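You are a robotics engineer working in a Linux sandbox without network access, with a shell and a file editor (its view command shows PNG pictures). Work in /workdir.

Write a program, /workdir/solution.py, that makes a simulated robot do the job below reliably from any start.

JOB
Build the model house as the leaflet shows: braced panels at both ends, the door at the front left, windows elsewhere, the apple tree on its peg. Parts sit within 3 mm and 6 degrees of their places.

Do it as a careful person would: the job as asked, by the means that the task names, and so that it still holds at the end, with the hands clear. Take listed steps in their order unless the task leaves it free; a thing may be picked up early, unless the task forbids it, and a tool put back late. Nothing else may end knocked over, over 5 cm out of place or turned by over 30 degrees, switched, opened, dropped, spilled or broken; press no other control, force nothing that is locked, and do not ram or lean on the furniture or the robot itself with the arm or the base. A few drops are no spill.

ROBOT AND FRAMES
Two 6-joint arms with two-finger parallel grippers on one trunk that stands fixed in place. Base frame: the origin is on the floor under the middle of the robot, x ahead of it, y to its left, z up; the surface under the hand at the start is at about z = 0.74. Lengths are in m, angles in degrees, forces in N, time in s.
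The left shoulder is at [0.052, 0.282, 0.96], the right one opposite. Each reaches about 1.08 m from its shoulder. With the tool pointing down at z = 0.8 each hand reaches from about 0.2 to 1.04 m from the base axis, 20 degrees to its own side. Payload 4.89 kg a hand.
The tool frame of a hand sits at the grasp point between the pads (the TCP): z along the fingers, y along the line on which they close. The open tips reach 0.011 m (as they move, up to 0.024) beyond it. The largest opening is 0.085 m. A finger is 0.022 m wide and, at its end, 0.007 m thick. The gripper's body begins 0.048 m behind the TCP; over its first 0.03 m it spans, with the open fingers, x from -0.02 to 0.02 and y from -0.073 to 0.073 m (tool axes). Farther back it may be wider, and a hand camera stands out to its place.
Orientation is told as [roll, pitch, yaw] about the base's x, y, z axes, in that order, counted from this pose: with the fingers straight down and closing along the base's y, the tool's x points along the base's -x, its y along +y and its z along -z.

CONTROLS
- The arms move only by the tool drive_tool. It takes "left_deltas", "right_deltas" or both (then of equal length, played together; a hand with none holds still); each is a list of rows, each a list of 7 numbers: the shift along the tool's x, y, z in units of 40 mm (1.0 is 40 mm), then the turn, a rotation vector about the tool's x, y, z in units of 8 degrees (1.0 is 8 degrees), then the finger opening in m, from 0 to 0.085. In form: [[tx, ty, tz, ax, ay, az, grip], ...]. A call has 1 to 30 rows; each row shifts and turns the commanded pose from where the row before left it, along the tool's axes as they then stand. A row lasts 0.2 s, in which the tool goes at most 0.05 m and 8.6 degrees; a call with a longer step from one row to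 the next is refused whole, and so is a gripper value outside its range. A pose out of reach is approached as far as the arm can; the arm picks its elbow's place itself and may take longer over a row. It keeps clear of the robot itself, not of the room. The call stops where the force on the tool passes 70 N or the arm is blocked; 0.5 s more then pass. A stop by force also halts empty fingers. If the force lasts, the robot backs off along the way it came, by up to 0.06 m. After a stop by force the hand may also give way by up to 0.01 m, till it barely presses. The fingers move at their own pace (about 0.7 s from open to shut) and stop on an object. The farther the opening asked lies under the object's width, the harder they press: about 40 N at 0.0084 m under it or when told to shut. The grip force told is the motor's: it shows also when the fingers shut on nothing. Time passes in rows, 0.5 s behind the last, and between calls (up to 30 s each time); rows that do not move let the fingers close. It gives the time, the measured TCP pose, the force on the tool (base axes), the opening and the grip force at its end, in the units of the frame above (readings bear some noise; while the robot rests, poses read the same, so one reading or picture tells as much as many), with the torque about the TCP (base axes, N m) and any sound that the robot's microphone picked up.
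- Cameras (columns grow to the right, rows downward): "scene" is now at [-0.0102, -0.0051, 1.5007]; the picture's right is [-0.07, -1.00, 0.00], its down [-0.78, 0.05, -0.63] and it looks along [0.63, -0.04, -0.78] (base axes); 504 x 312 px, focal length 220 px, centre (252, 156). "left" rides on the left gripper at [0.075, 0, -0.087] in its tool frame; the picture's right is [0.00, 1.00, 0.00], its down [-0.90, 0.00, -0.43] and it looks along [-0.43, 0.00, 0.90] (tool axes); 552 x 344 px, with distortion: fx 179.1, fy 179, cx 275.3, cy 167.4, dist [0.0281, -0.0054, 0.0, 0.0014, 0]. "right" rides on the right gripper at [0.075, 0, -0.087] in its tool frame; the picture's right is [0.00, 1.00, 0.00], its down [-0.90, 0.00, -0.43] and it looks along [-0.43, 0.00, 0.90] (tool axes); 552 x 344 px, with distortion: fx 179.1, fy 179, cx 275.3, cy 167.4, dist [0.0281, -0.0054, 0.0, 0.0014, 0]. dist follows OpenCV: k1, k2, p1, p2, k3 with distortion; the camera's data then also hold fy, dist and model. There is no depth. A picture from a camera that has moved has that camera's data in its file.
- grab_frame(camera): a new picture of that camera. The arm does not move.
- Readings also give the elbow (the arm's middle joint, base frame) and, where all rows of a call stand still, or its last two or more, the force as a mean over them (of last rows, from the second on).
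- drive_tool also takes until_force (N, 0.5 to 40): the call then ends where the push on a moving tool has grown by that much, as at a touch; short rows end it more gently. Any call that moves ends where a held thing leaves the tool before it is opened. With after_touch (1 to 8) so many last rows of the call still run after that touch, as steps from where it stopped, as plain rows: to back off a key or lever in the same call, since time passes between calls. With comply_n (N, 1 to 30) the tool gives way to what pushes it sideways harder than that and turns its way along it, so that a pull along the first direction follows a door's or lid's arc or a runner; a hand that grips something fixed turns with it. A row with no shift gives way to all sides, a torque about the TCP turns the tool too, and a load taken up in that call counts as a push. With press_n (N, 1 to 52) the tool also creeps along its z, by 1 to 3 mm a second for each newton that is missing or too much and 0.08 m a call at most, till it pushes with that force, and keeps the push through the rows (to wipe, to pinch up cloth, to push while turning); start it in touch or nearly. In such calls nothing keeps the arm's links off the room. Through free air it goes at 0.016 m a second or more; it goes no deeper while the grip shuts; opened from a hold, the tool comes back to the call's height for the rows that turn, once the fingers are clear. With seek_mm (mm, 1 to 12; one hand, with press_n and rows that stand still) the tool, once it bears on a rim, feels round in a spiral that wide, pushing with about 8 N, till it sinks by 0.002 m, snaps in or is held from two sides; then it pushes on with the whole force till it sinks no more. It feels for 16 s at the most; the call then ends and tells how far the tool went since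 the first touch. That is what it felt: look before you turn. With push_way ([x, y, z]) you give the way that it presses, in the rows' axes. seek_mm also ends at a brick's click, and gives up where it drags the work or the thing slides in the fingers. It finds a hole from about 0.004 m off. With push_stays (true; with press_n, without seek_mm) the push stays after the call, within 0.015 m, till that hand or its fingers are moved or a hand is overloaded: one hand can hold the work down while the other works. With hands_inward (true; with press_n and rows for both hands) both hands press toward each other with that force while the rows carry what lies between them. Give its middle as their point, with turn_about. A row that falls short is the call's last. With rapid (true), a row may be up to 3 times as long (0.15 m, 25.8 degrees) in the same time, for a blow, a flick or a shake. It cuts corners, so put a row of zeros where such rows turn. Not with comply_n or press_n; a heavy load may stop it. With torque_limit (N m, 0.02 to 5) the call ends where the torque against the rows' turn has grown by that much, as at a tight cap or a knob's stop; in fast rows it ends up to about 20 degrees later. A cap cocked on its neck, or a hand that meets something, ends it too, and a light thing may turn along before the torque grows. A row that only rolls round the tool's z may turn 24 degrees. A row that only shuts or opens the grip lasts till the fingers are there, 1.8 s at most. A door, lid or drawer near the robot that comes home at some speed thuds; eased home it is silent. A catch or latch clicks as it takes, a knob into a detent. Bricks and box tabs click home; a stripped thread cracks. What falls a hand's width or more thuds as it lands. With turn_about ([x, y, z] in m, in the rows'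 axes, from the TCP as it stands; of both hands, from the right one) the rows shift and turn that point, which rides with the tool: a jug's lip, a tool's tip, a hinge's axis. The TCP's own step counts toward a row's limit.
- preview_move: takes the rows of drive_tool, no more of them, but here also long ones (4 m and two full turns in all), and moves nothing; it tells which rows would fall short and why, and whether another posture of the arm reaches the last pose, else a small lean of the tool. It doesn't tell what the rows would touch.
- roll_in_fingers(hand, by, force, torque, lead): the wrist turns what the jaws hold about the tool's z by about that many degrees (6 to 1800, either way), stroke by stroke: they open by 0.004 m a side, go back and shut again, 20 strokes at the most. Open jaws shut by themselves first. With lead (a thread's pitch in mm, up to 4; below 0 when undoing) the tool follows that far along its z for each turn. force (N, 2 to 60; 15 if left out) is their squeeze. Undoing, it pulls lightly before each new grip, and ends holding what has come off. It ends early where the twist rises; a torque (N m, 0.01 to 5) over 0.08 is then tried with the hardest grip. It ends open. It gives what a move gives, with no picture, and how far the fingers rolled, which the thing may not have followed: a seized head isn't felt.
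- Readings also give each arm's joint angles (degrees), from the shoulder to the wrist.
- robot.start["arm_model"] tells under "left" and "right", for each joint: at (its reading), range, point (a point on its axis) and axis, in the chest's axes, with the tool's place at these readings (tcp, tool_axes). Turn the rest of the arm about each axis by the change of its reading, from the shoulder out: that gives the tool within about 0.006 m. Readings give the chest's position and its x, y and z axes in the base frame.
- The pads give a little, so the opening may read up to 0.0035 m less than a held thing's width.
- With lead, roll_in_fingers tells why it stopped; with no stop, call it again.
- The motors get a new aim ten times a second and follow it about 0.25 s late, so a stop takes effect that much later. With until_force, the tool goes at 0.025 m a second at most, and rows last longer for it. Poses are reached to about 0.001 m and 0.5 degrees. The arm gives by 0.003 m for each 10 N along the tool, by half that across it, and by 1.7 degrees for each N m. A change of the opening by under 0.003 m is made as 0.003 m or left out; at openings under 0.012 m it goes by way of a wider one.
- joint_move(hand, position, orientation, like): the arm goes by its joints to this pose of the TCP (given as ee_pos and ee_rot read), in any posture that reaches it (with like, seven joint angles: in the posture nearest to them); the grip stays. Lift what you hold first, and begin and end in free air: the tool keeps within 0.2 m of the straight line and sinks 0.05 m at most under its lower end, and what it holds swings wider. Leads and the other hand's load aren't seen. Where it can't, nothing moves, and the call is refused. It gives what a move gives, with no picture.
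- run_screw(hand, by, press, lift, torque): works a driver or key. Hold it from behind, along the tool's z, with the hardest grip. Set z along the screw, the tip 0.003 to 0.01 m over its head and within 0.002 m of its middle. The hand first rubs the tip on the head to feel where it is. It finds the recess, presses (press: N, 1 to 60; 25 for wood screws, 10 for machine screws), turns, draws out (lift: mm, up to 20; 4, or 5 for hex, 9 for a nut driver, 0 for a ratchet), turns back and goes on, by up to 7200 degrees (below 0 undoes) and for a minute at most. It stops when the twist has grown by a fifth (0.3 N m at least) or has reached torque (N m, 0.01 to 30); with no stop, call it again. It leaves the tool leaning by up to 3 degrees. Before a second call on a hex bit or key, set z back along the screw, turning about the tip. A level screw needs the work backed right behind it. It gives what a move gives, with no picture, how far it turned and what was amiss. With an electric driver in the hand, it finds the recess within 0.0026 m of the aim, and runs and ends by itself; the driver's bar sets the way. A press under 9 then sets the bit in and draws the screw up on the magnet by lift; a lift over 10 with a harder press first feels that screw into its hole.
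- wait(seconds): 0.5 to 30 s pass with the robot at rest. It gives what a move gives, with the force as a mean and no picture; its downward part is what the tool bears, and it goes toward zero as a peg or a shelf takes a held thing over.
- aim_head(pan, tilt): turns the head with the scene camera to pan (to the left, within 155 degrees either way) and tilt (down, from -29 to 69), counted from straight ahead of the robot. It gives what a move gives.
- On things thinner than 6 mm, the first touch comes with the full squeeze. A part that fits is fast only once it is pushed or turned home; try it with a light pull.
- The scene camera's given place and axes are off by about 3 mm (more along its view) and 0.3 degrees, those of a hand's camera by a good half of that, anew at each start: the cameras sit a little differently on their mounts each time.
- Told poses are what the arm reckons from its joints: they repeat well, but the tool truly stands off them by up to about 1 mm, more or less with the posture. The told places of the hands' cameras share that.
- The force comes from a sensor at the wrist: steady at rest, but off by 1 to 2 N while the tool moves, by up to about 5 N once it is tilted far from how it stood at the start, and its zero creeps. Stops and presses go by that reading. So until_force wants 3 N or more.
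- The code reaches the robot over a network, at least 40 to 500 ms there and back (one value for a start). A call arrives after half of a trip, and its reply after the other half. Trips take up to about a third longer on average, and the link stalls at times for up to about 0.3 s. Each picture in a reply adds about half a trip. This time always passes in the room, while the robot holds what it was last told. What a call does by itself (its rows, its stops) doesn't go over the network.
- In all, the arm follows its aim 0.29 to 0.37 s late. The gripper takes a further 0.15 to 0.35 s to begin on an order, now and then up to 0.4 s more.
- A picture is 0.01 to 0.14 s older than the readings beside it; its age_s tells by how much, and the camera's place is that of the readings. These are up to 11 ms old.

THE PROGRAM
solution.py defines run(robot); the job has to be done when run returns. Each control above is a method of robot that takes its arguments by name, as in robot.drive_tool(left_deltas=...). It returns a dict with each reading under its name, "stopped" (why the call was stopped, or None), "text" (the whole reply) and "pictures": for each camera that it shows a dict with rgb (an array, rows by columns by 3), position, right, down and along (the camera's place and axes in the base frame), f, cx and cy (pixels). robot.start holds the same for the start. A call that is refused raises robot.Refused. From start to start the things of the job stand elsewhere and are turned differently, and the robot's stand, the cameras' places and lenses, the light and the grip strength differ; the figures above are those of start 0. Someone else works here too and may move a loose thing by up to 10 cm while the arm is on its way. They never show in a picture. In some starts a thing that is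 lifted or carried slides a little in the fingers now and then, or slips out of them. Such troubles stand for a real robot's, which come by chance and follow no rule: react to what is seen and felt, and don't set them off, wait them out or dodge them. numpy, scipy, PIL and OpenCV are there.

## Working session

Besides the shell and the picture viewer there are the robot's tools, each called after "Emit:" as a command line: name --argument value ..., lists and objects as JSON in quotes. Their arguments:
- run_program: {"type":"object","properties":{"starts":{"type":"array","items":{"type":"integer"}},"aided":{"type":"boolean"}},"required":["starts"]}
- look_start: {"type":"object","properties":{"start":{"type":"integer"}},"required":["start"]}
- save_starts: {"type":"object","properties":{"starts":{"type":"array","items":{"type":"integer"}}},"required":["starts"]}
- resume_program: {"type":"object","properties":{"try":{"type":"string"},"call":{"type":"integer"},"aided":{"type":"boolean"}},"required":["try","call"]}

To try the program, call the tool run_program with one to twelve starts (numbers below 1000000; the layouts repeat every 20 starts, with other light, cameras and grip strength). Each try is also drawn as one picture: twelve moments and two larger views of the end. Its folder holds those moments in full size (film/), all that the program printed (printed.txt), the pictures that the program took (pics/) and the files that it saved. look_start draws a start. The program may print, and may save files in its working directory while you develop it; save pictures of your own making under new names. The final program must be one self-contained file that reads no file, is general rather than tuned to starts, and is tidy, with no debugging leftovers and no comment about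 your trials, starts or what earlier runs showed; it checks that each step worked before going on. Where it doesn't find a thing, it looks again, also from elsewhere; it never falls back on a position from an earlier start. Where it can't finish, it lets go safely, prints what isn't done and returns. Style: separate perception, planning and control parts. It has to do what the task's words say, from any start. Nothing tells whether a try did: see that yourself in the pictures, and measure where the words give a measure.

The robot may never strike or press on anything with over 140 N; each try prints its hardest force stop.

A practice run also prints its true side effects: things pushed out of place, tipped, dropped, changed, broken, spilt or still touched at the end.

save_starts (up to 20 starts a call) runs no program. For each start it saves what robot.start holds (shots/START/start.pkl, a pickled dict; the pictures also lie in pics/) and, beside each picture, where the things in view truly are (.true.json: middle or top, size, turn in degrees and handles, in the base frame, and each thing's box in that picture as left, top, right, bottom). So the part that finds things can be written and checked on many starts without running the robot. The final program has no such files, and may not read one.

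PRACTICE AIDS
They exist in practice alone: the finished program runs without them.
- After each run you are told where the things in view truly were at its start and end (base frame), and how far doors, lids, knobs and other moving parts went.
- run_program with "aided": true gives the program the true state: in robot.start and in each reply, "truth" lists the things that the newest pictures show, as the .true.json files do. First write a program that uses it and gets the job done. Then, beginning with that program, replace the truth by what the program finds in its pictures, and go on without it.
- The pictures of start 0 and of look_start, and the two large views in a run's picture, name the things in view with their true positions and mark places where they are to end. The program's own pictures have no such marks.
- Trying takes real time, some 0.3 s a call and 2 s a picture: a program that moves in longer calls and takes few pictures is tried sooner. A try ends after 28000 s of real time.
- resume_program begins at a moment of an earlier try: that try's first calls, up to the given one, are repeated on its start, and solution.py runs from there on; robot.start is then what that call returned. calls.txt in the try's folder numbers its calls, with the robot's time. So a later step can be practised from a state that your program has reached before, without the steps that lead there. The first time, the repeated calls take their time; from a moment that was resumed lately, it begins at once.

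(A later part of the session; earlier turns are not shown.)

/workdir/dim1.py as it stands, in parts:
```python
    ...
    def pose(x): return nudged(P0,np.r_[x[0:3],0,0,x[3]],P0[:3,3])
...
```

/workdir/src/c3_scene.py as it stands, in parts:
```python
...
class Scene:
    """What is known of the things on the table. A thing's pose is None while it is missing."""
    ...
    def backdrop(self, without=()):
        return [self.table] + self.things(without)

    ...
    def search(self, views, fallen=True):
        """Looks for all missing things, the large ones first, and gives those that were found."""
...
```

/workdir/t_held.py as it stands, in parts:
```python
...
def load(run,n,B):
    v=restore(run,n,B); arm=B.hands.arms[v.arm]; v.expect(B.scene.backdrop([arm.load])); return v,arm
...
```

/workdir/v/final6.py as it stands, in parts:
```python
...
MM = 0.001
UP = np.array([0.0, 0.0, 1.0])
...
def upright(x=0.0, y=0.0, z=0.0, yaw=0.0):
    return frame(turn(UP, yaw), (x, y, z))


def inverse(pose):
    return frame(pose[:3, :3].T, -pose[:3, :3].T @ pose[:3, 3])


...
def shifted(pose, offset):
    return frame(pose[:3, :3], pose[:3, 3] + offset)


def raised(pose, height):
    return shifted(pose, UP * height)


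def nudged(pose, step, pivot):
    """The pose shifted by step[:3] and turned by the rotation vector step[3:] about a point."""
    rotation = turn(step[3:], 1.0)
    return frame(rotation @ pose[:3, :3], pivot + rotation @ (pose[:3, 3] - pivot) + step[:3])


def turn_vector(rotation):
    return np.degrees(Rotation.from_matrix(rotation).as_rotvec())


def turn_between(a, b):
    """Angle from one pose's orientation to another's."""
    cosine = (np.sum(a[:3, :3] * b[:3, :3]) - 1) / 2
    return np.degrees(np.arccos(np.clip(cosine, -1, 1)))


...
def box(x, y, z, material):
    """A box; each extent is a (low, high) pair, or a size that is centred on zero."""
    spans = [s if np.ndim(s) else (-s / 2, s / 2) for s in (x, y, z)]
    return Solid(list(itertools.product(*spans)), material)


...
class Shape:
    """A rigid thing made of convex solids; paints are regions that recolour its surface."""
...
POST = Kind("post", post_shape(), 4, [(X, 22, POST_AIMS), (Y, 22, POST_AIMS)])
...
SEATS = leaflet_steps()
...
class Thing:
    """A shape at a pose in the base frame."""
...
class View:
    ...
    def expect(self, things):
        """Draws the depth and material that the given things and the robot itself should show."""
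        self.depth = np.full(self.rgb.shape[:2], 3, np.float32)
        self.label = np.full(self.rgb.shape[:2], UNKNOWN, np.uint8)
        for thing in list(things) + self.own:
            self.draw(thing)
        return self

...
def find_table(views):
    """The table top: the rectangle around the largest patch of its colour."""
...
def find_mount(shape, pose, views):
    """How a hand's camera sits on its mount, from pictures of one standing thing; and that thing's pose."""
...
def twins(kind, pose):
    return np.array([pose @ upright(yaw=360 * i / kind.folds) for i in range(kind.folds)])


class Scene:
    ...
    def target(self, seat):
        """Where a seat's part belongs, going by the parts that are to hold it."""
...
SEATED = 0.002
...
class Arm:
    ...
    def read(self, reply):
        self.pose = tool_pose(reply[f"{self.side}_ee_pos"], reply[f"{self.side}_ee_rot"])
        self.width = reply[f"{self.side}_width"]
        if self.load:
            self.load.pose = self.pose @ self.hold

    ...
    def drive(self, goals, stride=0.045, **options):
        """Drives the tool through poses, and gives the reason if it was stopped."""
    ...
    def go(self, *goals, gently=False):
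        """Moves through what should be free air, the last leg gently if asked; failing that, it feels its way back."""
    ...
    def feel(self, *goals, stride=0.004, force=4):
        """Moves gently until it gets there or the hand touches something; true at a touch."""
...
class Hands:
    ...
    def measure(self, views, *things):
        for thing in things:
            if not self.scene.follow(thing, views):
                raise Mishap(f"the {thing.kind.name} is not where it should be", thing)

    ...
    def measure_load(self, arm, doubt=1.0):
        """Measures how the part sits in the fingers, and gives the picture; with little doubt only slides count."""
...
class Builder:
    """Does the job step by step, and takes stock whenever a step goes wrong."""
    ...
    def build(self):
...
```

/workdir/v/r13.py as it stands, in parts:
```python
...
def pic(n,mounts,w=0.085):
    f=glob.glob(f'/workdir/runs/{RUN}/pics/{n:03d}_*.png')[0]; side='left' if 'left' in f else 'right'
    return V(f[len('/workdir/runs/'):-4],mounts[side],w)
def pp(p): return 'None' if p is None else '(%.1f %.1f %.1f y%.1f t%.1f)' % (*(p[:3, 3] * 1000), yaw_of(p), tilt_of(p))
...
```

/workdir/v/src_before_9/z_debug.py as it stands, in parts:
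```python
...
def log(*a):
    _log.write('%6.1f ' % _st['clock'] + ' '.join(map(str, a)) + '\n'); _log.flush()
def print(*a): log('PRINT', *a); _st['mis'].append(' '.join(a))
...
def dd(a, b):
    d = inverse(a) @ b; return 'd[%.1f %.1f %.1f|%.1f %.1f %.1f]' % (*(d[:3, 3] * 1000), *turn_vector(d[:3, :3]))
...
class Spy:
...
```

```bash
cd /workdir && cat mkres.py; cat build.py; cat src/z_debug.py; sed -n 155,166p runs/042_start7012/calls.txt; ls runs/042_start7012 | head; grep -n "def find_held" -A48 src/*.py; grep -n "SEATED =\|HOVER =" src/*.py
```

```text
"""python mkres.py RUN PIC [code file]: dev build that goes on from picture PIC of a run; prints the call number"""
import sys,glob,pickle,base64,os
d=glob.glob(f'/workdir/runs/{sys.argv[1]}*')[0]; st=pickle.load(open(f'{d}/p{int(sys.argv[2]):03d}.pkl','rb'))['state']
s0=pickle.load(open('/workdir/shots/%d/start.pkl'%(int(d.split('start')[1].split('_')[0])%20),'rb')); s0={k:v for k,v in s0.items() if k!='pictures'}
open('/workdir/v/res.py','w').write(f'''
import base64
_S0,_S=pickle.loads(base64.b64decode({base64.b64encode(pickle.dumps((s0,st)))!r}))
@hook(Builder,'__init__')
def _(o,B,robot):
    robot=Spy(robot); robot.start=_S0; _st['b']=B; o(B,robot._r if 0 else robot); s=B.scene; _st['calls']=_S['call']; _st['res']=True
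    for t,q in zip([s.leaflet,s.base,s.rack]+s.parts,_S['poses']): t.pose=q
    s.table=Thing(Shape([box(*(2000*_S['table'][1][:2]),(-30,0),TABLE)]),_S['table'][0])
    s.seated={{SEATS[k]:s.parts[j] for k,j in _S['seated'].items()}}; s.racked={{k:s.parts[j] for k,j in _S['racked'].items()}}
    for a,(pose,w,m,h,l) in zip(B.hands.arms,_S['arms']): a.pose,a.width,a.mount,a.opening=pose,w,m,min(w,.085); assert l is None
    B.chores=[]; every=[s.leaflet,s.base,s.rack]+s.parts; B.mishaps=[Mishap(t,*[every[i] for i in I],place=p) for t,I,p in _S.get('mishaps',[])]
''')
os.system('python /workdir/build.py /workdir/v/res.py '+' '.join(sys.argv[3:])); print(os.path.basename(d),'call',st['call'])
import glob,sys
F=sorted(glob.glob('/workdir/src/[a-y]*.py'),key=lambda f:(f.split('/')[-1][0],f.split('/')[-1][1]!='_',f))
if 'final' not in sys.argv: F+=['/workdir/src/z_debug.py']+[a for a in sys.argv[1:]]
s=''.join(open(f).read() for f in F); compile(s,'solution.py','exec'); open('/workdir/solution.py','w').write(s); print(len(s.split('\n')),'lines')


# ---- development hooks (never part of the final program) ----
import json, time, traceback, pickle, os
np.set_printoptions(precision=2, suppress=True, linewidth=200)
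_log = open('log.txt', 'w'); _st = dict(n=0, clock=0, truth=None, force={}, b=None, t0=time.time(), calls=0, mis=[])
def log(*a):
    _log.write('%6.1f ' % _st['clock'] + ' '.join(map(str, a)) + '\n'); _log.flush()
def print(*a): log('PRINT', *a); _st['mis'].append(' '.join(a))
def pp(p): return 'None' if p is None else '(%.1f %.1f %.1f y%.1f t%.1f)' % (*(p[:3, 3] * 1000), yaw_of(p), tilt_of(p))
def dd(a, b):
    d = inverse(a) @ b; return 'd[%.1f %.1f %.1f|%.1f %.1f %.1f]' % (*(d[:3, 3] * 1000), *turn_vector(d[:3, :3]))
def true_near(th):
    if not _st['truth'] or th.pose is None: return ''
    c = th.middle(); T = [t for t in _st['truth'] if {'ridge': 'iris'}.get(th.kind.name.split()[0], th.kind.name.split()[0]) in t['name']]
    if not T: return ''
    t = min(T, key=lambda t: np.linalg.norm(c - t['centre']))
    return 'TRUE %s y%.0f t%s' % (np.round((np.array(t['centre']) - c) * 1000, 1), wrap(t.get('yaw', 0) - yaw_of(th.pose), 360 / th.kind.folds), t.get('tilt'))
def hook(cls, name):
    def deco(f):
        orig = getattr(cls, name) if not isinstance(cls, dict) else cls[name]
        def w(*a, **k): return f(orig, *a, **k)
        if isinstance(cls, dict): cls[name] = w
        else: setattr(cls, name, staticmethod(w) if isinstance(cls.__dict__[name], staticmethod) else w)
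    return deco
def snap():
    B = _st['b']; s = B.scene
    every = [s.leaflet, s.base, s.rack] + s.parts
    return dict(poses=[t.pose for t in every], table=None if s.table is None else (s.table.pose, s.table.shape.high),
                seated={SEATS.index(k): s.parts.index(v) for k, v in s.seated.items()}, racked={k: s.parts.index(v) for k, v in s.racked.items()},
                arms=[(a.pose, a.width, a.mount, a.hold, s.parts.index(a.load) if a.load else None) for a in B.hands.arms], truth=_st['truth'], call=_st.get('calls'),
                mishaps=[(str(m), [every.index(t) for t in m.things], m.place) for m in B.mishaps])
class Spy:
    def __init__(s, r): s._r = r; s.start = r.start; s.Refused = r.Refused; _st['truth'] = r.start.get('truth')
    def __getattr__(s, n):
        f = getattr(s._r, n)
        def w(**k):
            r = f(**k); _st['clock'] = r.get('clock', _st['clock']); _st['truth'] = r.get('truth', _st['truth']); _st['reply'] = r; _st['calls'] += 1
            _st['force'].update({a: (r[a + '_force'], r[a + '_moment']) for a in ('left', 'right') if a + '_force' in r})
            if n == 'grab_frame':
                p = r['pictures'][k['camera']]; _st['n'] += 1
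                cv2.imwrite('p%03d.png' % _st['n'], np.asarray(p['rgb'], np.uint8)[:, :, ::-1])
                pickle.dump(dict({a: b for a, b in p.items() if a != 'rgb'}, side=k['camera'], state=snap()), open('p%03d.pkl' % _st['n'], 'wb'))
            elif r.get('stopped') and 'changed by as much' not in r['stopped'] or 'press_n' in k or r.get('sound') or 'short' in r.get('text', ''):
                log('   CALL', _st['calls'], [a for a in k if 'deltas' not in a], (r.get('stopped') or '')[:110], r.get('sound') or '', [l[:200] for l in r['text'].split('\n') if 'short' in l][:1] or '')
            return r
        return w
@hook(Builder, '__init__')
def _(o, self, robot): _st['b'] = self; o(self, robot if isinstance(robot, Spy) else Spy(robot))
@hook(Scene, 'locate')
def _(o, self, th, views, *a, **k):
    t = time.time(); r = o(self, th, views, *a, **k)
    log('locate', th.kind.name, r, 'p%d' % _st['n'], *((pp(th.pose), np.array(judge(th.shape, th.pose, views, patches=1500)), 'e%.2f' % edge_share(th.shape, th.pose, views), true_near(th)) if r else ()), '%.0fs' % (time.time() - t)); return r
@hook(Scene, 'follow')
def _(o, self, th, views, *a, **k):
    b = th.pose; r = o(self, th, views, *a, **k)
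    log('  follow', th.kind.name, r, 'p%d' % _st['n'], dd(b, th.pose), np.array(judge(th.shape, th.pose, views, new=False, patches=1500)), 'e%.2f' % edge_share(th.shape, th.pose, views), true_near(th)); return r
@hook(globals(), 'find_mount')
def _(o, s, p, views):
    r = o(s, p, views); log('mount', len(views), dd(np.eye(4), r[0]), pp(r[1])); return r
@hook(Hands, 'measure_load')
def _(o, self, arm, *a):
    b = arm.load.pose; r = o(self, arm, *a); R = arm.pose[:3, :3].T; p = arm.load.pose; d = R @ (p[:3, 3] - b[:3, 3]) * 1000
    log('  SLID' if np.linalg.norm(d) > 2.5 else '  held', 'p%d' % _st['n'], d, R @ turn_vector(p[:3, :3] @ b[:3, :3].T), 'w%.4f' % arm.width, np.array(judge(arm.load.shape, p, [r], new=False, patches=1500)), 'e%.2f' % edge_share(arm.load.shape, p, [r]), true_near(arm.load)); return r
@hook(Hands, 'lower')
def _(o, arm, goal, *a, **k):
    r = o(arm, goal, *a, **k); log('  lower', dd(goal, arm.load.pose), 'F', *_st['force'].get(arm.side)); return r
@hook(Builder, 'attempt')
def _(o, self, skill, part, move, **k):
    def leg(m, pose): return '%s g%s w%.0f lean %.0f>%.0f' % (m.arm.side, np.round(m.grip.pose[:3, 3] * 1000), m.grip.width * 1000, lean_of(pose @ m.grip.pose), lean_of(m.goal @ m.grip.pose))
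    log('DO', skill.__name__, SEATS.index(k['seat']) if k else pp((move.then or move).goal), part.kind.name, leg(move, part.pose), leg(move.then, move.goal) if move.then else '', 'p%d' % _st['n'], 'real %.0f' % (time.time() - _st['t0'])); return o(self, skill, part, move, **k)
@hook(Builder, 'inspect')
def _(o, self):
    o(self); s = self.scene
    log('ROOF', *('%s:%s' % (v.kind.name[:2], np.round(s.offset(v) @ s.base.pose[:3, :2] * 1000, 1)) for v in s.seated.values() if v not in s.covered()))
@hook(Builder, 'sign_off')
def _(o, self):
    s = self.scene
    log('FINAL', *('%s:%.1f/%.0f' % (k.kind.name[:2], *np.multiply(mismatch(k.kind, v.pose, s.base.pose @ k.pose), (1000, 1))) for k, v in s.seated.items())); o(self)
@hook(globals(), 'run')
def _(o, robot):
    import builtins
    try: o(robot)
    except Exception as e:
        log(''.join('%s:%d ' % (f.name, f.lineno) for f in traceback.extract_tb(e.__traceback__) if f.name not in 'w_'), repr(e)[:300]); builtins.print('EXC', repr(e)[:200])
    builtins.print(len(_st['mis']) - 1, 'mishaps;', _st['mis'][-1:], 'seated', len(_st['b'].scene.seated), 'real %.0f' % (time.time() - _st['t0']))
155 308.4 s drive_tool
156 311.1 s drive_tool
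157 313.7 s drive_tool
158 313.8 s grab_frame
159 315.9 s drive_tool
160 317.6 s drive_tool
161 318.6 s drive_tool
162 318.6 s grab_frame
163 320.6 s drive_tool
164 322.1 s drive_tool
165 323.0 s drive_tool
166 323.1 s grab_frame
calls.txt
film
film.png
pics
printed.txt
solution.py
src/c2_search.py:186:def find_held(shape, pose, view, axes, pads, doubt, rounded):
src/c2_search.py-187-    """The pose of a part in the fingers, which may have slid and swung between the pads, and rolled if it is round.
src/c2_search.py-188-
src/c2_search.py-189-    If it has done none of that, doubt scales how far it may still lie from the given pose.
src/c2_search.py-190-    """
src/c2_search.py-191-    sway, rolls = (2.0, (-12, -6, 0, 6, 12)) if rounded else (0.25, (0,))
src/c2_search.py-192-    steady = doubt * np.array([0.4 * MM, 0.25 * MM, 0.4 * MM, sway, sway, 0.2])
src/c2_search.py-193-    down = unit(-UP + axes[:, 1] * axes[2, 1])
src/c2_search.py-194-    starts = [nudged(pose, np.concatenate([way * MM * down, axes @ (roll, angle, 0)]), pads)
src/c2_search.py-195-              for way in range(-4, 22, 2) for angle in (-7, -3.5, 0, 3.5, 7) for roll in rolls]
src/c2_search.py-196-    poses = [refine(shape, pose, [view], steady, axes, pads)]
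src/c2_search.py-197-    poses += [refine(shape, start, [view], [0.5 * MM, 0.25 * MM, MM, 0.8 * sway, 1, 0.2], axes, pads)
src/c2_search.py-198-              for start in starts]
src/c2_search.py-199-    evidence, sight = judge(shape, np.array(poses), [view], patches=1500)
src/c2_search.py-200-    merits = 0.5 * evidence / (sight[0] + 0.01)
src/c2_search.py-201-    merits += [edge_share(shape, p, [view]) - 0.015 * turn_between(p, pose) for p in poses]
src/c2_search.py-202-    merits[0] += 0.12
src/c2_search.py-203-    return poses[merits.argmax()]
src/c2_search.py-204-
src/c2_search.py-205-
src/c2_search.py-206-def find_mount(shape, pose, views):
src/c2_search.py-207-    """How a hand's camera sits on its mount, from pictures of one standing thing; and that thing's pose."""
src/c2_search.py-208-    def both(values):
src/c2_search.py-209-        return (nudged(np.eye(4), values[:6], np.zeros(3)),
src/c2_search.py-210-                nudged(pose, np.array([values[6], values[7], 0, 0, 0, values[8]]), pose[:3, 3]))
src/c2_search.py-211-
src/c2_search.py-212-    def place(values):
src/c2_search.py-213-        mount, placed = both(values)
src/c2_search.py-214-        return [inverse(view.told @ mount) @ placed for view in views]
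src/c2_search.py-215-
src/c2_search.py-216-    spread = [0.002, 0.002, 0.004] + [0.2] * 3 + [0.004, 0.004, 2]
src/c2_search.py-217-    return both(match_edges(shape, views, place, spread, (6, 5, 4, 3, 2, 1.5)))
src/d2_planning.py:6:HOVER = 0.018
src/d2_planning.py:7:SEATED = 0.002
```

```bash
cd /workdir && cat > v/r12.py <<'EOF'
exec(open('v/r13.py').read().split("if __name__")[0])
RUN='042_start7012'; M={'left':np.eye(4),'right':np.eye(4)}
sc=Scene()
views=[pic(n,M) for n in (4,7,9,12,17,20,22,25)]
sc.table=find_table(views); sc.search(views,fallen=False)
for side,ns in (('left',(29,32,34,37,41,44,46)),('right',(55,58,60,63,67,69,72))):
    views=[pic(n,M) for n in ns]
    for v in views: v.expect(sc.backdrop([sc.base]))
    M[side],sc.base.pose=find_mount(sc.base.shape,sc.base.pose,views)
    print(side,M[side][:3,3]*1000,turn_vector(M[side][:3,:3]),pp(sc.base.pose))
poses=[t.pose for t in [sc.leaflet,sc.base,sc.rack]+sc.parts]; tab=(sc.table.pose,sc.table.shape.high)
pickle.dump((M,poses,tab),open('v/r12.pkl','wb'))
for t in sc.parts: print(t.kind.name,pp(t.pose))
EOF
PYTHONPATH=$PYTHONPATH:. python v/r12.py; grep -n "def follow" -A50 src/c3_scene.py
```

```text
left [-0.05 -0.54  0.67] [ 0.08  0.22 -0.04] (559.5 -166.3 740.0 y87.9 t0.0)
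right [-1.29 -0.55 -1.25] [-0.03  0.46 -0.32] (559.5 -165.6 740.0 y88.4 t0.0)
post (891.0 -530.2 740.0 y169.4 t0.0)
post (589.2 -355.2 740.0 y-148.9 t0.0)
post (507.7 -328.2 740.0 y166.5 t0.0)
post (672.7 -608.3 740.0 y-139.3 t0.0)
post (460.9 -315.6 740.0 y-140.1 t0.0)
post (936.9 -410.9 740.0 y-140.6 t0.0)
braced panel (666.9 -360.4 746.0 y-89.9 t0.0)
braced panel (716.9 -360.4 746.0 y-89.9 t0.0)
window panel (766.9 -360.3 746.0 y-89.9 t0.0)
window panel (667.0 -450.4 746.0 y-89.9 t0.0)
window panel (717.0 -450.4 746.0 y-89.9 t0.0)
door panel (767.0 -450.3 746.0 y-89.9 t0.0)
loft floor (507.1 133.0 740.0 y-177.7 t0.0)
gable (757.2 -541.8 740.0 y65.3 t0.0)
gable (534.1 -555.1 740.0 y91.1 t0.0)
roof (784.0 273.0 740.0 y-109.9 t0.0)
ridge strip (751.1 -1.7 740.0 y-93.8 t0.0)
chimney (626.6 256.7 740.0 y79.5 t0.0)
chimney (324.9 135.0 740.0 y156.4 t0.0)
apple tree (774.7 -182.9 740.0 y169.3 t0.0)
117:    def follow(self, thing, views):
118-        """Measures a thing anew near its known pose; false if the pictures don't show it there."""
119-        for view in views:
120-            view.expect(self.backdrop([thing]))
121-        shape, pose = thing.shape, thing.pose
122-        yaw = float(thing.kind is not TREE)
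123-        if self.carrier(thing):
124-            spread = [0.8 * MM, 0.8 * MM, 0, 0, 0, 1.5 * yaw]
125-        elif thing in (self.base, self.rack):
126-            spread = np.array([0.6 * MM, 0.6 * MM, 0, 0, 0, 0.3]) * len(views)
127-            if len(views) > 2:
128-                poses = [refine(shape, pose, views, spread, reaches=wider + (3, 2, 1.5)) for wider in ((), (7, 5, 4))]
129-                pose = max(poses, key=lambda p: quality(shape, p, views))
130-        elif resting(shape, pose) is not None:
131-            spread = [3 * MM, 3 * MM, 0, 0, 0, 5 if tilt_of(pose) > 5 else 5 * yaw]
132-            angles = (0, -30, 30) if thing.kind.folds == 4 and self.stands(thing) else (0,)
133-            starts = np.array([nudged(pose, np.array([0, 0, 0, 0, 0, a]), thing.middle()) for a in angles])
134-            poses = climb(shape, starts, lambda p: judge(shape, p, views, patches=300)[0], spread, self.rng)[0]
135-            poses = [refine(shape, p, views, spread) for p in [pose, *poses]]
136-            pose = max(poses, key=lambda p: quality(shape, p, views))
137-        else:
138-            spread = [1.5 * MM] * 3 + [2] * 3
139-        pose = refine(shape, pose, views, spread)
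140-        if not self.shown(shape, pose, views):
141-            return False
142-        self.move(thing, pose)
143-        return all(self.sits(thing, seat, 4.5 * MM) for seat, part in self.seated.items() if part is thing)
144-
145-    def sits(self, part, seat, tolerance=2.7 * MM):
146-        distance, angle = mismatch(part.kind, part.pose, self.base.pose @ seat.pose)
147-        return distance < tolerance and angle < 5
148-
149-    def offset(self, part):
150-        """How far a seated part lies off its place."""
151-        seat = next(seat for seat, p in self.seated.items() if p is part)
152-        return (part.pose - self.base.pose @ seat.pose)[:3, 3]
153-
154-    @staticmethod
155-    def shown(shape, pose, views):
156-        """Whether colours and edges agree with a pose, or too little of it is in sight to tell."""
157-        evidence, sight = judge(shape, pose, views, new=False, patches=1500)
158-        edges = edge_share(shape, pose, views)
159-        return sight < 0.12 or (edges > 0.45 and evidence > sight * min(0.1, 0.7 - edges))
160-
161-    @staticmethod
162-    def lost(part, view):
163-        """Whether a picture leaves doubt that a part is still in the fingers."""
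164-        evidence, sight = judge(part.shape, part.pose, [view], new=False, patches=600)
165-        return evidence < 0.5 * sight
166-
167-    def doubted(self, views):
```

```bash
cd /workdir && cat > v/mkexp.py <<'EOF'
import pickle,base64,os,sys
s0=pickle.load(open('/workdir/shots/12/start.pkl','rb')); s0={k:v for k,v in s0.items() if k!='pictures'}
S=pickle.load(open('v/r12.pkl','rb'))
open('v/res.py','w').write(f'''
import base64
_S0,(_M,_P,_T)=pickle.loads(base64.b64decode({base64.b64encode(pickle.dumps((s0,S)))!r}))
def setup(robot):
    now=robot.start; robot=Spy(robot); robot.start=_S0; B=Builder(robot); s=B.scene
    for t,q in zip([s.leaflet,s.base,s.rack]+s.parts,_P): t.pose=q
    s.table=Thing(Shape([box(*(2000*_T[1][:2]),(-30,0),TABLE)]),_T[0])
    for a in B.hands.arms: a.mount=_M[a.side]
    r=robot.wait(seconds=0.5)
    for a in B.hands.arms: a.read(r)
    arm=B.hands.arms[0]; arm.opening=0.0
    s.parts[4].pose=s.base.pose@SEATS[0].pose; s.seated[SEATS[0]]=s.parts[4]
    part=s.parts[2]; arm.load=part
    arm.grip=type('G',(),dict(contact=np.array([0,0,0.012]),opening=0.04,retreat=0.04))
    yaw=np.degrees(np.arctan2(arm.pose[1,1],arm.pose[0,1]))
    part.pose=upright(*arm.pose[:2,3],arm.pose[2,3]-0.052,yaw); arm.hold=inverse(arm.pose)@part.pose
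    return robot,B,s,arm,part
'''+open(sys.argv[1]).read())
os.system('python build.py v/res.py')
EOF
cat > v/x1.py <<'EOF'
def run(robot):
    robot,B,s,arm,part=setup(robot); H=B.hands; seat=SEATS[1]
    v=H.measure_load(arm); H.measure([v],s.base); v=H.measure_load(arm); H.measure([v],s.base)
    log('truth',[t for t in _st['truth'] if 'post' in t['name'] or 'base' in t['name']])
    log('base',pp(s.base.pose),'part',pp(part.pose),'tool',pp(arm.pose),dd(np.eye(4),arm.hold))
    goal=min(twins(POST,s.target(seat)),key=lambda g:turn_between(g,part.pose))
    tool=arm.pose; ax=np.cross(tool[:3,1],tool[:3,2]*UP); ay=tool[:3,1]
    log('goal',pp(goal),'along',ax,'across',ay)
    for yaw in (0,-1.5,1.5):
      for along in (0,-1,1,-2):
        g=nudged(shifted(goal,MM*along*ax),np.array([0,0,0,0,0,yaw]),goal[:3,3])
        t=g@inverse(arm.hold)
        arm.feel(raised(t,seat.entry+.007),stride=.005); F0=np.array(robot.wait(seconds=.5)['right_force'])
        arm.feel(raised(t,seat.entry+.0035),raised(t,-.01))
        r=robot.wait(seconds=.5); arm.read(r)
        log('probe',along,yaw,dd(goal,part.pose),'F',np.array(r['right_force'])-F0,'M',r['right_moment'])
        arm.go(raised(arm.pose,seat.entry+.012-(part.pose[2,3]-goal[2,3])))
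        v=H.measure_load(arm,.05); H.measure([v],s.base)
EOF
python v/mkexp.py v/x1.py
```

```text
2460 lines
```

Emit:
resume_program --try "042_start7012" --call 158 --aided true

```text
start 7012: the program ran to its end; ended at 397 s after 75 calls; force stops 0; side effects: mh post3 is still touched; picture: runs/043_start7012/film.png
truly, at the start (base frame, m): slate base middle [0.56, -0.148, 0.755], turned 88.0 degrees; grooved post middle [0.506, -0.327, 0.783], turned -104.0 degrees; grooved post middle [0.669, -0.604, 0.783], turned 62.0 degrees; grooved post middle [0.588, -0.354, 0.783], turned -146.0 degrees; grooved post middle [0.459, -0.315, 0.783], turned 130.0 degrees; grooved post middle [0.936, -0.411, 0.783], turned -137.0 degrees; grooved post middle [0.89, -0.53, 0.783], turned -10.0 degrees; braced panel middle [0.715, -0.45, 0.779], turned -90.0 degrees; braced panel middle [0.765, -0.36, 0.779], turned -90.0 degrees; window panel middle [0.765, -0.45, 0.779], turned -90.0 degrees; window panel middle [0.665, -0.45, 0.779], turned -90.0 degrees; window panel middle [0.715, -0.36, 0.779], turned -90.0 degrees; door panel middle [0.665, -0.36, 0.779], turned -90.0 degrees; loft floor middle [0.506, 0.134, 0.752], turned 2.0 degrees; gable middle [0.531, -0.555, 0.771], turned -89.0 degrees; gable middle [0.754, -0.542, 0.771], turned -114.0 degrees
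truly, at the end (base frame, m): slate base middle [0.56, -0.148, 0.755], turned 88.0 degrees; grooved post middle [0.518, -0.24, 0.801], turned -92.0 degrees; grooved post middle [0.669, -0.604, 0.783], turned 62.0 degrees; grooved post middle [0.588, -0.354, 0.783], turned -146.0 degrees; grooved post middle [0.522, -0.164, 0.825], turned 180.0 degrees; grooved post middle [0.936, -0.411, 0.783], turned -137.0 degrees; grooved post middle [0.89, -0.53, 0.783], turned -10.0 degrees; braced panel middle [0.715, -0.45, 0.779], turned -90.0 degrees; braced panel middle [0.765, -0.36, 0.779], turned -90.0 degrees; window panel middle [0.765, -0.45, 0.779], turned -90.0 degrees; window panel middle [0.665, -0.45, 0.779], turned -90.0 degrees; window panel middle [0.715, -0.36, 0.779], turned -90.0 degrees; door panel middle [0.665, -0.36, 0.779], turned -90.0 degrees; loft floor middle [0.506, 0.134, 0.752], turned 2.0 degrees; gable middle [0.531, -0.555, 0.771], turned -89.0 degrees; gable middle [0.754, -0.542, 0.771], turned -114.0 degrees
```

```bash
cd /workdir && python build.py final && md5sum solution.py v/final6.py && cut -c1-900 runs/043_start7012/log.txt
```

```text
2339 lines
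9e7df9ad8d8a7f9192fa472bfa58ac22  solution.py
9e7df9ad8d8a7f9192fa472bfa58ac22  v/final6.py
 314.9   SLID p1 [-0.52  0.2   7.84] [ 0.07 -0.22 -0.06] w0.0221 [0.63 0.65] e0.87 TRUE [-1.2  0.1 -0.4] y1 t0
 314.9   follow base True p1 d[1.0 0.0 0.0|0.0 0.0 0.0] [0.68 0.82] e0.99 TRUE [-0.  -0.8  0. ] y-0 t0
 314.9   held p2 [-0.09  0.03  0.12] [ 0.03  0.03 -0.06] w0.0221 [0.63 0.65] e0.87 TRUE [-1.3  0.  -0.2] y1 t0
 314.9   follow base True p2 d[0.0 -0.0 0.0|0.0 0.0 0.0] [0.68 0.82] e0.99 TRUE [-0.  -0.8  0. ] y-0 t0
 314.9 truth [{'name': 'slate base', 'centre': [0.56, -0.148, 0.755], 'size': [0.265, 0.16, 0.03], 'yaw': 88.0, 'tilt': 0, 'foot_top_z': [0.74, 0.77]}, {'name': 'grooved post', 'centre': [0.518, -0.24, 0.801], 'size': [0.022, 0.022, 0.085], 'yaw': -92.0, 'tilt': 0, 'foot_top_z': [0.758, 0.843]}, {'name': 'grooved post', 'centre': [0.669, -0.604, 0.783], 'size': [0.022, 0.022, 0.085], 'yaw': 62.0, 'tilt': 0, 'foot_top_z': [0.74, 0.825]}, {'name': 'grooved post', 'centre': [0.588, -0.354, 0.783], 'size': [0.022, 0.022, 0.085], 'yaw': -146.0, 'tilt': 0, 'foot_top_z': [0.74, 0.825]}, {'name': 'grooved post', 'centre': [0.521, -0.163, 0.831], 'size': [0.022, 0.022, 0.085], 'yaw': 179.0, 'tilt': 0, 'foot_top_z': [0.788, 0.874]}, {'name': 'grooved post', 'centre': [0.936, -0.411, 0.783], 'size': [0.022, 0.022, 0.085], 'yaw': -137.0, 'tilt': 0, 'foot_top_z': [0.74, 0.825]}, {'name': 'grooved pos
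 314.9 base (559.5 -164.7 740.0 y88.4 t0.0) part (522.4 -163.1 788.7 y88.2 t0.2) tool (521.8 -163.3 848.7 y-91.9 t179.9) d[-0.5 0.3 60.0|127.4 127.1 0.1]
 314.9 goal (521.6 -163.6 758.0 y88.4 t0.0) along [-1.    0.03 -0.  ] across [ 0.03  1.   -0.  ]
 322.3 probe 0 0 d[-0.4 0.4 10.8|0.4 0.1 -0.2] F [ 0.1 -0.7  0. ] M [-0.02, -0.01, -0.01]
 323.2   held p3 [0. 0. 0.] [ 0. -0. -0.] w0.0221 [0.63 0.65] e0.82 TRUE [-1.2 -0.1 -0.3] y1 t0
 323.2   follow base True p3 d[0.1 -0.0 0.0|0.0 0.0 0.0] [0.64 0.78] e0.98 TRUE [-0.1 -0.9  0. ] y-0 t0
 328.9 probe -1 0 d[0.2 -0.9 11.0|-0.1 -0.4 -0.2] F [-0.1 -0.6 -0.1] M [0.0, -0.02, -0.01]
 329.8   held p4 [-0. -0. -0.] [ 0.  0. -0.] w0.0221 [0.64 0.65] e0.82 TRUE [-1.4  0.1  0.5] y1 t0
 329.8   follow base True p4 d[-0.0 -0.1 0.0|0.0 0.0 -0.1] [0.65 0.8 ] e0.97 TRUE [-0.2 -0.9  0. ] y-0 t0
 335.5 probe 1 0 d[0.1 0.5 11.0|-0.1 0.1 -0.2] F [ 1.  -0.3  0.5] M [-0.1, 0.05, 0.0]
 336.4   held p5 [-0. -0. -0.] [ 0.  0. -0.] w0.0221 [0.63 0.65] e0.83 TRUE [-1.   0.1  0.1] y1 t0
 336.4   follow base True p5 d[0.1 -0.0 0.0|0.0 0.0 0.1] [0.65 0.78] e0.98 TRUE [-0.2 -1.1  0. ] y-0 t0
 342.1 probe -2 0 d[-0.4 -1.2 11.6|0.3 0.0 -0.1] F [ 0.   0.9 -0.4] M [-0.15, -0.01, 0.0]
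 343.0   held p6 [-0.17  0.16  0.12] [-0.   0.5  0. ] w0.0221 [0.63 0.65] e0.88 TRUE [-1.4  0.2 -0.2] y-0 t0
 343.0   follow base True p6 d[0.0 -0.0 0.0|0.0 0.0 -0.0] [0.65 0.79] e0.97 TRUE [-0.2 -1.1  0. ] y-0 t0
 349.4 probe 0 -1.5 d[-0.4 -0.4 0.1|-0.3 0.1 -1.6] F [-0.3  0.   0.8] M [-0.08, -0.02, -0.02]
 350.4   held p7 [ 0.07 -0.34  0.36] [-0.11  0.01 -0.02] w0.0221 [0.63 0.65] e0.83 TRUE [-1.9  0.1  0.6] y0 t1
 350.4   follow base True p7 d[-0.3 -0.0 0.0|0.0 0.0 0.0] [0.66 0.8 ] e0.98 TRUE [-0.2 -0.8  0. ] y-0 t0
 355.8 probe -1 -1.5 d[-0.3 -1.1 10.3|0.3 -0.1 -1.6] F [-0.3  0.5  0.7] M [-0.06, 0.03, 0.0]
 356.8   held p8 [-0.07  0.28 -0.72] [-0.01 -0.19 -0.03] w0.0221 [0.64 0.65] e0.80 TRUE [-1.6 -0.1 -0.1] y0 t0
 356.8   follow base True p8 d[0.5 -0.1 0.0|0.0 0.0 -0.0] [0.66 0.81] e0.88 TRUE [-0.3 -1.4  0. ] y-0 t0
 362.4 probe 1 -1.5 d[0.2 0.3 11.2|-0.3 -0.0 -1.5] F [ 1.8 -0.4  0. ] M [-0.07, -0.19, 0.03]
 363.4   held p9 [ 0. -0.  0.] [-0.  0. -0.] w0.0221 [0.63 0.65] e0.80 TRUE [-1.6 -0.7 -0.2] y0 t0
 363.4   follow base True p9 d[-0.4 0.1 0.0|0.0 0.0 0.0] [0.66 0.78] e0.96 TRUE [-0.2 -1.   0. ] y-0 t0
 369.1 probe -2 -1.5 d[0.0 -1.5 11.8|0.0 -0.1 -1.5] F [-0.2  0.5  0.1] M [-0.03, -0.02, 0.0]
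 370.1   held p10 [0.05 0.   0.45] [ 0.02 -0.17 -0.04] w0.0221 [0.63 0.65] e0.81 TRUE [-1.  -0.1  0.8] y0 t1
 370.1   follow base True p10 d[-0.4 0.1 0.0|0.0 0.0 0.1] [0.67 0.81] e0.97 TRUE [-0.  -0.6  0. ] y-0 t0
 375.5 probe 0 1.5 d[0.0 0.1 10.5|0.2 0.2 1.3] F [ 0.  -0.3  0.2] M [-0.06, -0.02, -0.01]
 376.4   held p11 [-0.12  0.23 -0.53] [ 0.01  0.23 -0.01] w0.0221 [0.64 0.65] e0.86 TRUE [-1.5 -0.7  0. ] y0 t0
 376.4   follow base True p11 d[0.5 -0.4 0.0|0.0 0.0 -0.0] [0.64 0.77] e0.97 TRUE [-0.5 -1.2  0. ] y-0 t0
 382.2 probe -1 1.5 d[-0.4 -0.9 10.9|0.1 -0.1 1.6] F [-0.8  0.1 -0.6] M [0.02, -0.01, 0.0]
 383.1   held p12 [0. 0. 0.] [-0. -0. -0.] w0.0221 [0.64 0.65] e0.82 TRUE [-1.4 -0.7  0.3] y-0 t0
 383.1   follow base True p12 d[-0.1 0.3 0.0|0.0 0.0 0.0] [0.63 0.78] e0.97 TRUE [-0.2 -1.1  0. ] y-0 t0
 388.7 probe 1 1.5 d[-0.9 0.9 12.2|0.1 0.4 1.6] F [ 0.3 -0.5  0.6] M [0.0, -0.03, 0.01]
 389.7   held p13 [ 0.22 -0.17  0.37] [-0.12  0.22 -0.02] w0.0221 [0.64 0.66] e0.84 TRUE [-1.4 -0.4 -0.2] y-0 t0
 389.7   follow base True p13 d[-0.2 0.0 0.0|0.0 0.0 -0.0] [0.63 0.76] e0.97 TRUE [-0.2 -0.9  0. ] y-0 t0
 395.4 probe -2 1.5 d[-0.1 -1.7 11.3|0.2 -0.2 1.1] F [ 0.1  0.1 -0.4] M [-0.04, 0.05, -0.01]
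 396.4   held p14 [0. 0. 0.] [ 0. -0. -0.] w0.0221 [0.64 0.66] e0.79 TRUE [-1.3  0.   0. ] y0 t1
 396.4   follow base True p14 d[-0.5 0.0 0.0|0.0 0.0 0.1] [0.65 0.8 ] e0.97 TRUE [-0.1 -0.5  0. ] y-0 t0
```

```bash
cd /workdir && cat > v/x2.py <<'EOF'
def run(robot):
    robot,B,s,arm,part=setup(robot); H=B.hands; seat=SEATS[1]
    v=H.measure_load(arm); H.measure([v],s.base); v=H.measure_load(arm); H.measure([v],s.base)
    for mode in ('press','twist','twistc'):
      for along,across in ((0,0),(-.8,0),(.8,0),(0,.7),(0,-.7)):
        goal=min(twins(POST,s.target(seat)),key=lambda g:turn_between(g,part.pose))
        tool=arm.pose; ax=np.cross(tool[:3,1],tool[:3,2]*UP); ay=tool[:3,1]
        g=shifted(goal,MM*(along*ax+across*ay)); t=g@inverse(arm.hold)
        arm.feel(raised(t,seat.entry+.007),stride=.005)
        arm.feel(raised(t,seat.entry+.0035),raised(t,-.01))
        d0=dd(goal,part.pose); t0=_st['clock']
        tw=lambda a: nudged(arm.pose,np.array([0,0,0,0,0,a]),part.pose[:3,3])
        if part.pose[2,3]-goal[2,3]>SEATED:
            if mode=='press': arm.drive([arm.pose]*8,press_n=7,comply_n=2)
            elif mode=='twist': arm.drive([tw(a) for a in (0,0,0,-1,-2,-2,-1,0,1,2,2,1,0,0)],press_n=5)
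            else: arm.drive([tw(a) for a in (0,0,0,-1,-2,-2,-1,0,1,2,2,1,0,0)],press_n=5,comply_n=2)
        log('PROBE',mode,along,across,d0,'->',dd(goal,part.pose),'%.1fs'%(_st['clock']-t0),_st['force']['right'])
        arm.go(raised(arm.pose,seat.entry+.012-(part.pose[2,3]-goal[2,3])))
        v=H.measure_load(arm,.05); H.measure([v],s.base)
EOF
python v/mkexp.py v/x2.py
```

```text
2461 lines
```

Emit:
resume_program --try "042_start7012" --call 158 --aided true

```text
start 7012: the program ran to its end; ended at 427 s after 79 calls; force stops 0; side effects: mh post3 is still touched; picture: runs/044_start7012/film.png
truly, at the start (base frame, m): slate base middle [0.56, -0.148, 0.755], turned 88.0 degrees; grooved post middle [0.506, -0.327, 0.783], turned -104.0 degrees; grooved post middle [0.669, -0.604, 0.783], turned 62.0 degrees; grooved post middle [0.588, -0.354, 0.783], turned -146.0 degrees; grooved post middle [0.459, -0.315, 0.783], turned 130.0 degrees; grooved post middle [0.936, -0.411, 0.783], turned -137.0 degrees; grooved post middle [0.89, -0.53, 0.783], turned -10.0 degrees; braced panel middle [0.715, -0.45, 0.779], turned -90.0 degrees; braced panel middle [0.765, -0.36, 0.779], turned -90.0 degrees; window panel middle [0.765, -0.45, 0.779], turned -90.0 degrees; window panel middle [0.665, -0.45, 0.779], turned -90.0 degrees; window panel middle [0.715, -0.36, 0.779], turned -90.0 degrees; door panel middle [0.665, -0.36, 0.779], turned -90.0 degrees; loft floor middle [0.506, 0.134, 0.752], turned 2.0 degrees; gable middle [0.531, -0.555, 0.771], turned -89.0 degrees; gable middle [0.754, -0.542, 0.771], turned -114.0 degrees
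truly, at the end (base frame, m): slate base middle [0.56, -0.148, 0.755], turned 88.0 degrees; grooved post middle [0.518, -0.24, 0.801], turned -92.0 degrees; grooved post middle [0.669, -0.604, 0.783], turned 62.0 degrees; grooved post middle [0.588, -0.354, 0.783], turned -146.0 degrees; grooved post middle [0.521, -0.166, 0.824], turned 178.0 degrees; grooved post middle [0.936, -0.411, 0.783], turned -137.0 degrees; grooved post middle [0.89, -0.53, 0.783], turned -10.0 degrees; braced panel middle [0.715, -0.45, 0.779], turned -90.0 degrees; braced panel middle [0.765, -0.36, 0.779], turned -90.0 degrees; window panel middle [0.665, -0.45, 0.779], turned -90.0 degrees; door panel middle [0.665, -0.36, 0.779], turned -90.0 degrees; loft floor middle [0.506, 0.134, 0.752], turned 2.0 degrees; gable middle [0.531, -0.555, 0.771], turned -89.0 degrees; gable middle [0.754, -0.542, 0.771], turned -114.0 degrees; thatched roof middle [0.783, 0.274, 0.787], turned -110.0 degrees; chimney middle [0.323, 0.136, 0.761], turned 67.0 degrees
```

```bash
cd /workdir && python build.py final && grep -v "CALL" runs/044_start7012/log.txt | cut -c1-220
```

```text
2339 lines
 314.9   SLID p1 [-0.6   0.2   7.57] [ 0.07 -0.26 -0.06] w0.0221 [0.64 0.65] e0.86 TRUE [-1.3 -0.  -0.4] y1 t0
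 314.9   follow base True p1 d[1.1 -0.2 0.0|0.0 0.0 0.0] [0.68 0.82] e0.99 TRUE [-0.2 -0.9  0. ] y-0 t0
 314.9   held p2 [-0.09  0.03  0.11] [ 0.05  0.03 -0.06] w0.0221 [0.63 0.65] e0.86 TRUE [-1.4 -0.1 -0.3] y1 t0
 314.9   follow base True p2 d[0.0 -0.0 0.0|0.0 0.0 0.0] [0.67 0.82] e0.99 TRUE [-0.2 -0.9  0. ] y-0 t0
 322.6 PROBE press 0 0 d[-0.4 -0.4 10.2|-0.1 0.1 -0.1] -> d[-0.6 -0.1 0.5|-0.1 0.1 -0.1] 2.3s ([-0.1, -0.3, 3.0], [-0.09, -0.01, 0.01])
 323.5   held p3 [0. 0. 0.] [-0. -0. -0.] w0.0221 [0.62 0.65] e0.82 TRUE [-0.7 -0.1  0.1] y1 t0
 323.5   follow base True p3 d[0.0 0.3 0.0|0.0 0.0 -0.0] [0.64 0.79] e0.96 TRUE [ 0. -1.  0.] y-0 t0
 329.2 PROBE press -0.8 0 d[-0.4 -0.7 10.7|0.3 -0.5 -0.1] -> d[-0.5 -0.3 0.2|0.2 -0.3 -0.2] 2.3s ([-2.2, 0.3, 8.6], [-0.2, -0.03, -0.02])
 331.1   held p4 [-0. -0. -0.] [ 0. -0. -0.] w0.0221 [0.63 0.65] e0.80 TRUE [-0.9 -0.7 -0.3] y-0 t0
 331.1   follow base True p4 d[-0.3 -0.6 0.0|0.0 0.0 0.0] [0.64 0.77] e0.99 TRUE [-0.5 -0.7  0. ] y-0 t0
 336.9 PROBE press 0.8 0 d[0.1 0.6 11.1|-0.1 0.1 -0.2] -> d[0.0 0.5 10.9|-0.1 0.0 -0.2] 2.3s ([-1.5, -1.1, 5.9], [0.0, -0.01, 0.01])
 337.9   held p5 [0. 0. 0.] [ 0. -0. -0.] w0.0221 [0.62 0.65] e0.81 TRUE [-0.7 -0.3 -0.7] y-0 t0
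 337.9   follow base True p5 d[0.2 0.5 0.0|0.0 0.0 -0.1] [0.63 0.77] e0.99 TRUE [-0.1 -0.9  0. ] y-0 t0
 343.6 PROBE press 0 0.7 d[0.4 -0.0 11.6|-0.1 0.2 -0.1] -> d[0.2 -0.2 11.4|-0.2 0.1 -0.1] 2.4s ([-1.2, -0.7, 5.3], [-0.12, -0.02, 0.01])
 345.5   held p6 [-0. -0. -0.] [ 0.  0. -0.] w0.0221 [0.64 0.65] e0.82 TRUE [-1.3 -0.  -0.3] y-0 t0
 345.5   follow base True p6 d[-0.0 -0.3 0.0|0.0 0.0 0.0] [0.65 0.78] e0.99 TRUE [-0.4 -0.9  0. ] y-0 t0
 351.3 PROBE press 0 -0.7 d[-0.7 0.3 10.4|0.2 -0.1 -0.2] -> d[-0.9 0.5 0.1|0.2 0.0 -0.2] 2.4s ([-0.9, -0.3, 6.3], [-0.04, -0.03, 0.01])
 353.1   held p7 [0. 0. 0.] [-0.  0.  0.] w0.0221 [0.63 0.65] e0.81 TRUE [-0.6 -0.4 -0.3] y-0 t0
 353.1   follow base True p7 d[-0.0 0.2 0.0|0.0 0.0 0.0] [0.65 0.79] e0.97 TRUE [-0.1 -0.9  0. ] y-0 t0
 360.2 PROBE twist 0 0 d[-0.7 0.1 10.6|0.2 0.0 -0.2] -> d[-0.5 0.3 1.4|0.3 -0.1 -0.1] 3.5s ([1.8, -0.1, 0.0], [0.01, 0.0, -0.02])
 361.2   held p8 [-0. -0. -0.] [-0.  0.  0.] w0.0221 [0.63 0.65] e0.85 TRUE [-0.6  0.1 -0.5] y-0 t0
 361.2   follow base True p8 d[0.2 -0.0 0.0|0.0 0.0 -0.1] [0.63 0.77] e0.94 TRUE [-0.2 -1.1  0. ] y-0 t0
 368.2 PROBE twist -0.8 0 d[0.1 -1.1 11.3|-0.1 0.0 -0.0] -> d[-0.4 -0.6 10.8|0.4 0.2 -0.0] 3.5s ([-2.1, 0.7, 4.0], [-0.01, 0.04, 0.0])
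 369.2   held p9 [0. 0. 0.] [ 0. -0. -0.] w0.0221 [0.62 0.65] e0.82 TRUE [-1.5  0.1 -0. ] y-0 t0
 369.2   follow base True p9 d[-0.0 0.1 0.0|0.0 0.0 0.0] [0.64 0.79] e0.98 TRUE [-0.1 -1.   0. ] y-0 t0
 376.4 PROBE twist 0.8 0 d[-0.4 0.1 10.7|0.1 -0.2 -0.2] -> d[-0.7 0.3 5.7|0.2 0.1 0.0] 3.9s ([2.2, 0.4, 0.1], [-0.12, 0.03, 0.0])
 377.4   held p10 [-0. -0. -0.] [-0.  0. -0.] w0.0221 [0.63 0.65] e0.80 TRUE [-0.6 -0.3 -0.1] y-0 t0
 377.4   follow base True p10 d[-0.1 -0.3 0.0|0.0 0.0 -0.0] [0.63 0.77] e0.98 TRUE [-0.5 -1.   0. ] y-0 t0
 384.2 PROBE twist 0 0.7 d[0.3 -0.4 11.5|-0.2 -0.3 0.1] -> d[0.0 0.0 11.2|-0.1 -0.2 -0.1] 3.5s ([-2.0, -3.1, 6.0], [-0.17, 0.07, -0.01])
 385.2   held p11 [-0. -0. -0.] [ 0.  0. -0.] w0.0221 [0.63 0.65] e0.83 TRUE [-0.9 -0.7  0.4] y-0 t0
 385.2   follow base True p11 d[0.1 0.1 0.0|0.0 0.0 0.0] [0.64 0.77] e0.98 TRUE [-0.4 -1.1  0. ] y-0 t0
 389.1 PROBE twist 0 -0.7 d[-0.7 0.2 0.2|0.4 -0.2 0.4] -> d[-0.7 0.2 0.2|0.4 -0.2 0.4] 0.0s ([0.0, 0.2, 2.1], [-0.04, -0.05, 0.01])
 390.1   held p12 [-0.  0. -0.] [ 0.  0. -0.] w0.0221 [0.63 0.65] e0.86 TRUE [-0.8 -0.5  0.1] y0 t0
 390.1   follow base True p12 d[-0.2 -0.1 0.0|0.0 0.0 0.0] [0.64 0.78] e0.96 TRUE [-0.4 -0.9  0. ] y-0 t0
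 397.1 PROBE twistc 0 0 d[-0.1 -0.5 10.8|-0.3 -0.2 -0.2] -> d[-0.4 0.1 9.3|-0.2 -0.2 0.0] 3.5s ([0.1, -1.3, 0.9], [-0.11, 0.01, -0.02])
 398.1   held p13 [-0. -0. -0.] [ 0. -0. -0.] w0.0221 [0.63 0.65] e0.83 TRUE [-0.8 -0.  -0.2] y-0 t1
 398.1   follow base True p13 d[-0.0 0.3 0.0|0.0 0.0 -0.0] [0.65 0.79] e0.99 TRUE [-0.2 -0.9  0. ] y-0 t0
 405.0 PROBE twistc -0.8 0 d[-0.6 -0.6 10.4|-0.1 0.1 0.0] -> d[-0.2 -0.1 0.7|0.2 0.0 -0.1] 3.5s ([0.0, -0.7, 1.4], [0.05, 0.03, 0.0])
 406.0   held p14 [-0. -0. -0.] [ 0.  0. -0.] w0.0221 [0.63 0.65] e0.84 TRUE [-0.8 -0.2  0.1] y-0 t0
 406.0   follow base True p14 d[0.2 -0.2 0.0|0.0 0.0 -0.0] [0.64 0.78] e0.96 TRUE [-0.4 -1.   0. ] y-0 t0
 412.8 PROBE twistc 0.8 0 d[-0.2 0.5 10.3|-0.3 0.3 -0.2] -> d[-0.6 0.2 1.7|-0.4 0.0 -0.1] 3.6s ([0.0, 0.4, -0.2], [-0.07, 0.0, 0.0])
 413.7   held p15 [-0.  0. -0.] [ 0.  0. -0.] w0.0221 [0.63 0.65] e0.83 TRUE [-1.5  0.2  0.6] y-0 t1
 413.7   follow base True p15 d[-0.1 0.1 0.0|0.0 0.0 0.0] [0.65 0.79] e0.98 TRUE [-0.3 -1.   0. ] y-0 t0
 420.9 PROBE twistc 0 0.7 d[0.7 0.3 11.5|0.1 0.0 -0.1] -> d[0.1 0.3 10.9|-0.0 -0.3 0.1] 3.6s ([-1.8, -1.7, 5.3], [-0.06, -0.03, 0.0])
 421.8   held p16 [-0. -0. -0.] [-0. -0. -0.] w0.0221 [0.63 0.65] e0.75 TRUE [-1.5 -0.7 -0.2] y-1 t0
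 421.8   follow base True p16 d[0.0 -0.2 0.0|0.0 0.0 0.0] [0.64 0.77] e0.98 TRUE [-0.4 -1.   0. ] y-0 t0
 425.8 PROBE twistc 0 -0.7 d[-1.0 0.4 0.3|0.1 0.2 0.1] -> d[-1.0 0.4 0.3|0.1 0.2 0.1] 0.0s ([-0.3, 0.5, 2.3], [-0.03, -0.1, 0.0])
 426.8   held p17 [-0.  0. -0.] [-0.  0.  0.] w0.0221 [0.63 0.65] e0.75 TRUE [-1.5 -0.8 -0.4] y-1 t0
 426.8   follow base True p17 d[0.0 0.2 0.0|0.0 0.0 -0.0] [0.64 0.78] e0.98 TRUE [-0.3 -1.   0. ] y-0 t0
```

```bash
cd /workdir && cat > v/x3.py <<'EOF'
def run(robot):
    robot,B,s,arm,part=setup(robot); H=B.hands; seat=SEATS[1]
    v=H.measure_load(arm); H.measure([v],s.base); v=H.measure_load(arm); H.measure([v],s.base)
    for mode in ((12,2,10),(10,1.2,10)):
      for along,across in ((0,0),(-.8,0),(.8,0),(0,.7),(0,0),(-1.5,0),(1.5,0),(0,1.2)):
        goal=min(twins(POST,s.target(seat)),key=lambda g:turn_between(g,part.pose))
        tool=arm.pose; ax=np.cross(tool[:3,1],tool[:3,2]*UP); ay=tool[:3,1]
        g=shifted(goal,MM*(along*ax+across*ay)); t=g@inverse(arm.hold)
        arm.feel(raised(t,seat.entry+.007),stride=.005)
        arm.feel(raised(t,seat.entry+.0035),raised(t,-.01))
        d0=dd(goal,part.pose); t0=_st['clock']
        if part.pose[2,3]-goal[2,3]>SEATED:
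            arm.drive([arm.pose]*mode[2],press_n=mode[0],comply_n=mode[1])
        log('PROBE',mode,along,across,d0,'->',dd(goal,part.pose),'%.1fs'%(_st['clock']-t0),_st['force']['right'])
        arm.go(raised(arm.pose,seat.entry+.012-(part.pose[2,3]-goal[2,3])))
        v=H.measure_load(arm,.05); H.measure([v],s.base)
EOF
python v/mkexp.py v/x3.py
```

```text
2458 lines
```

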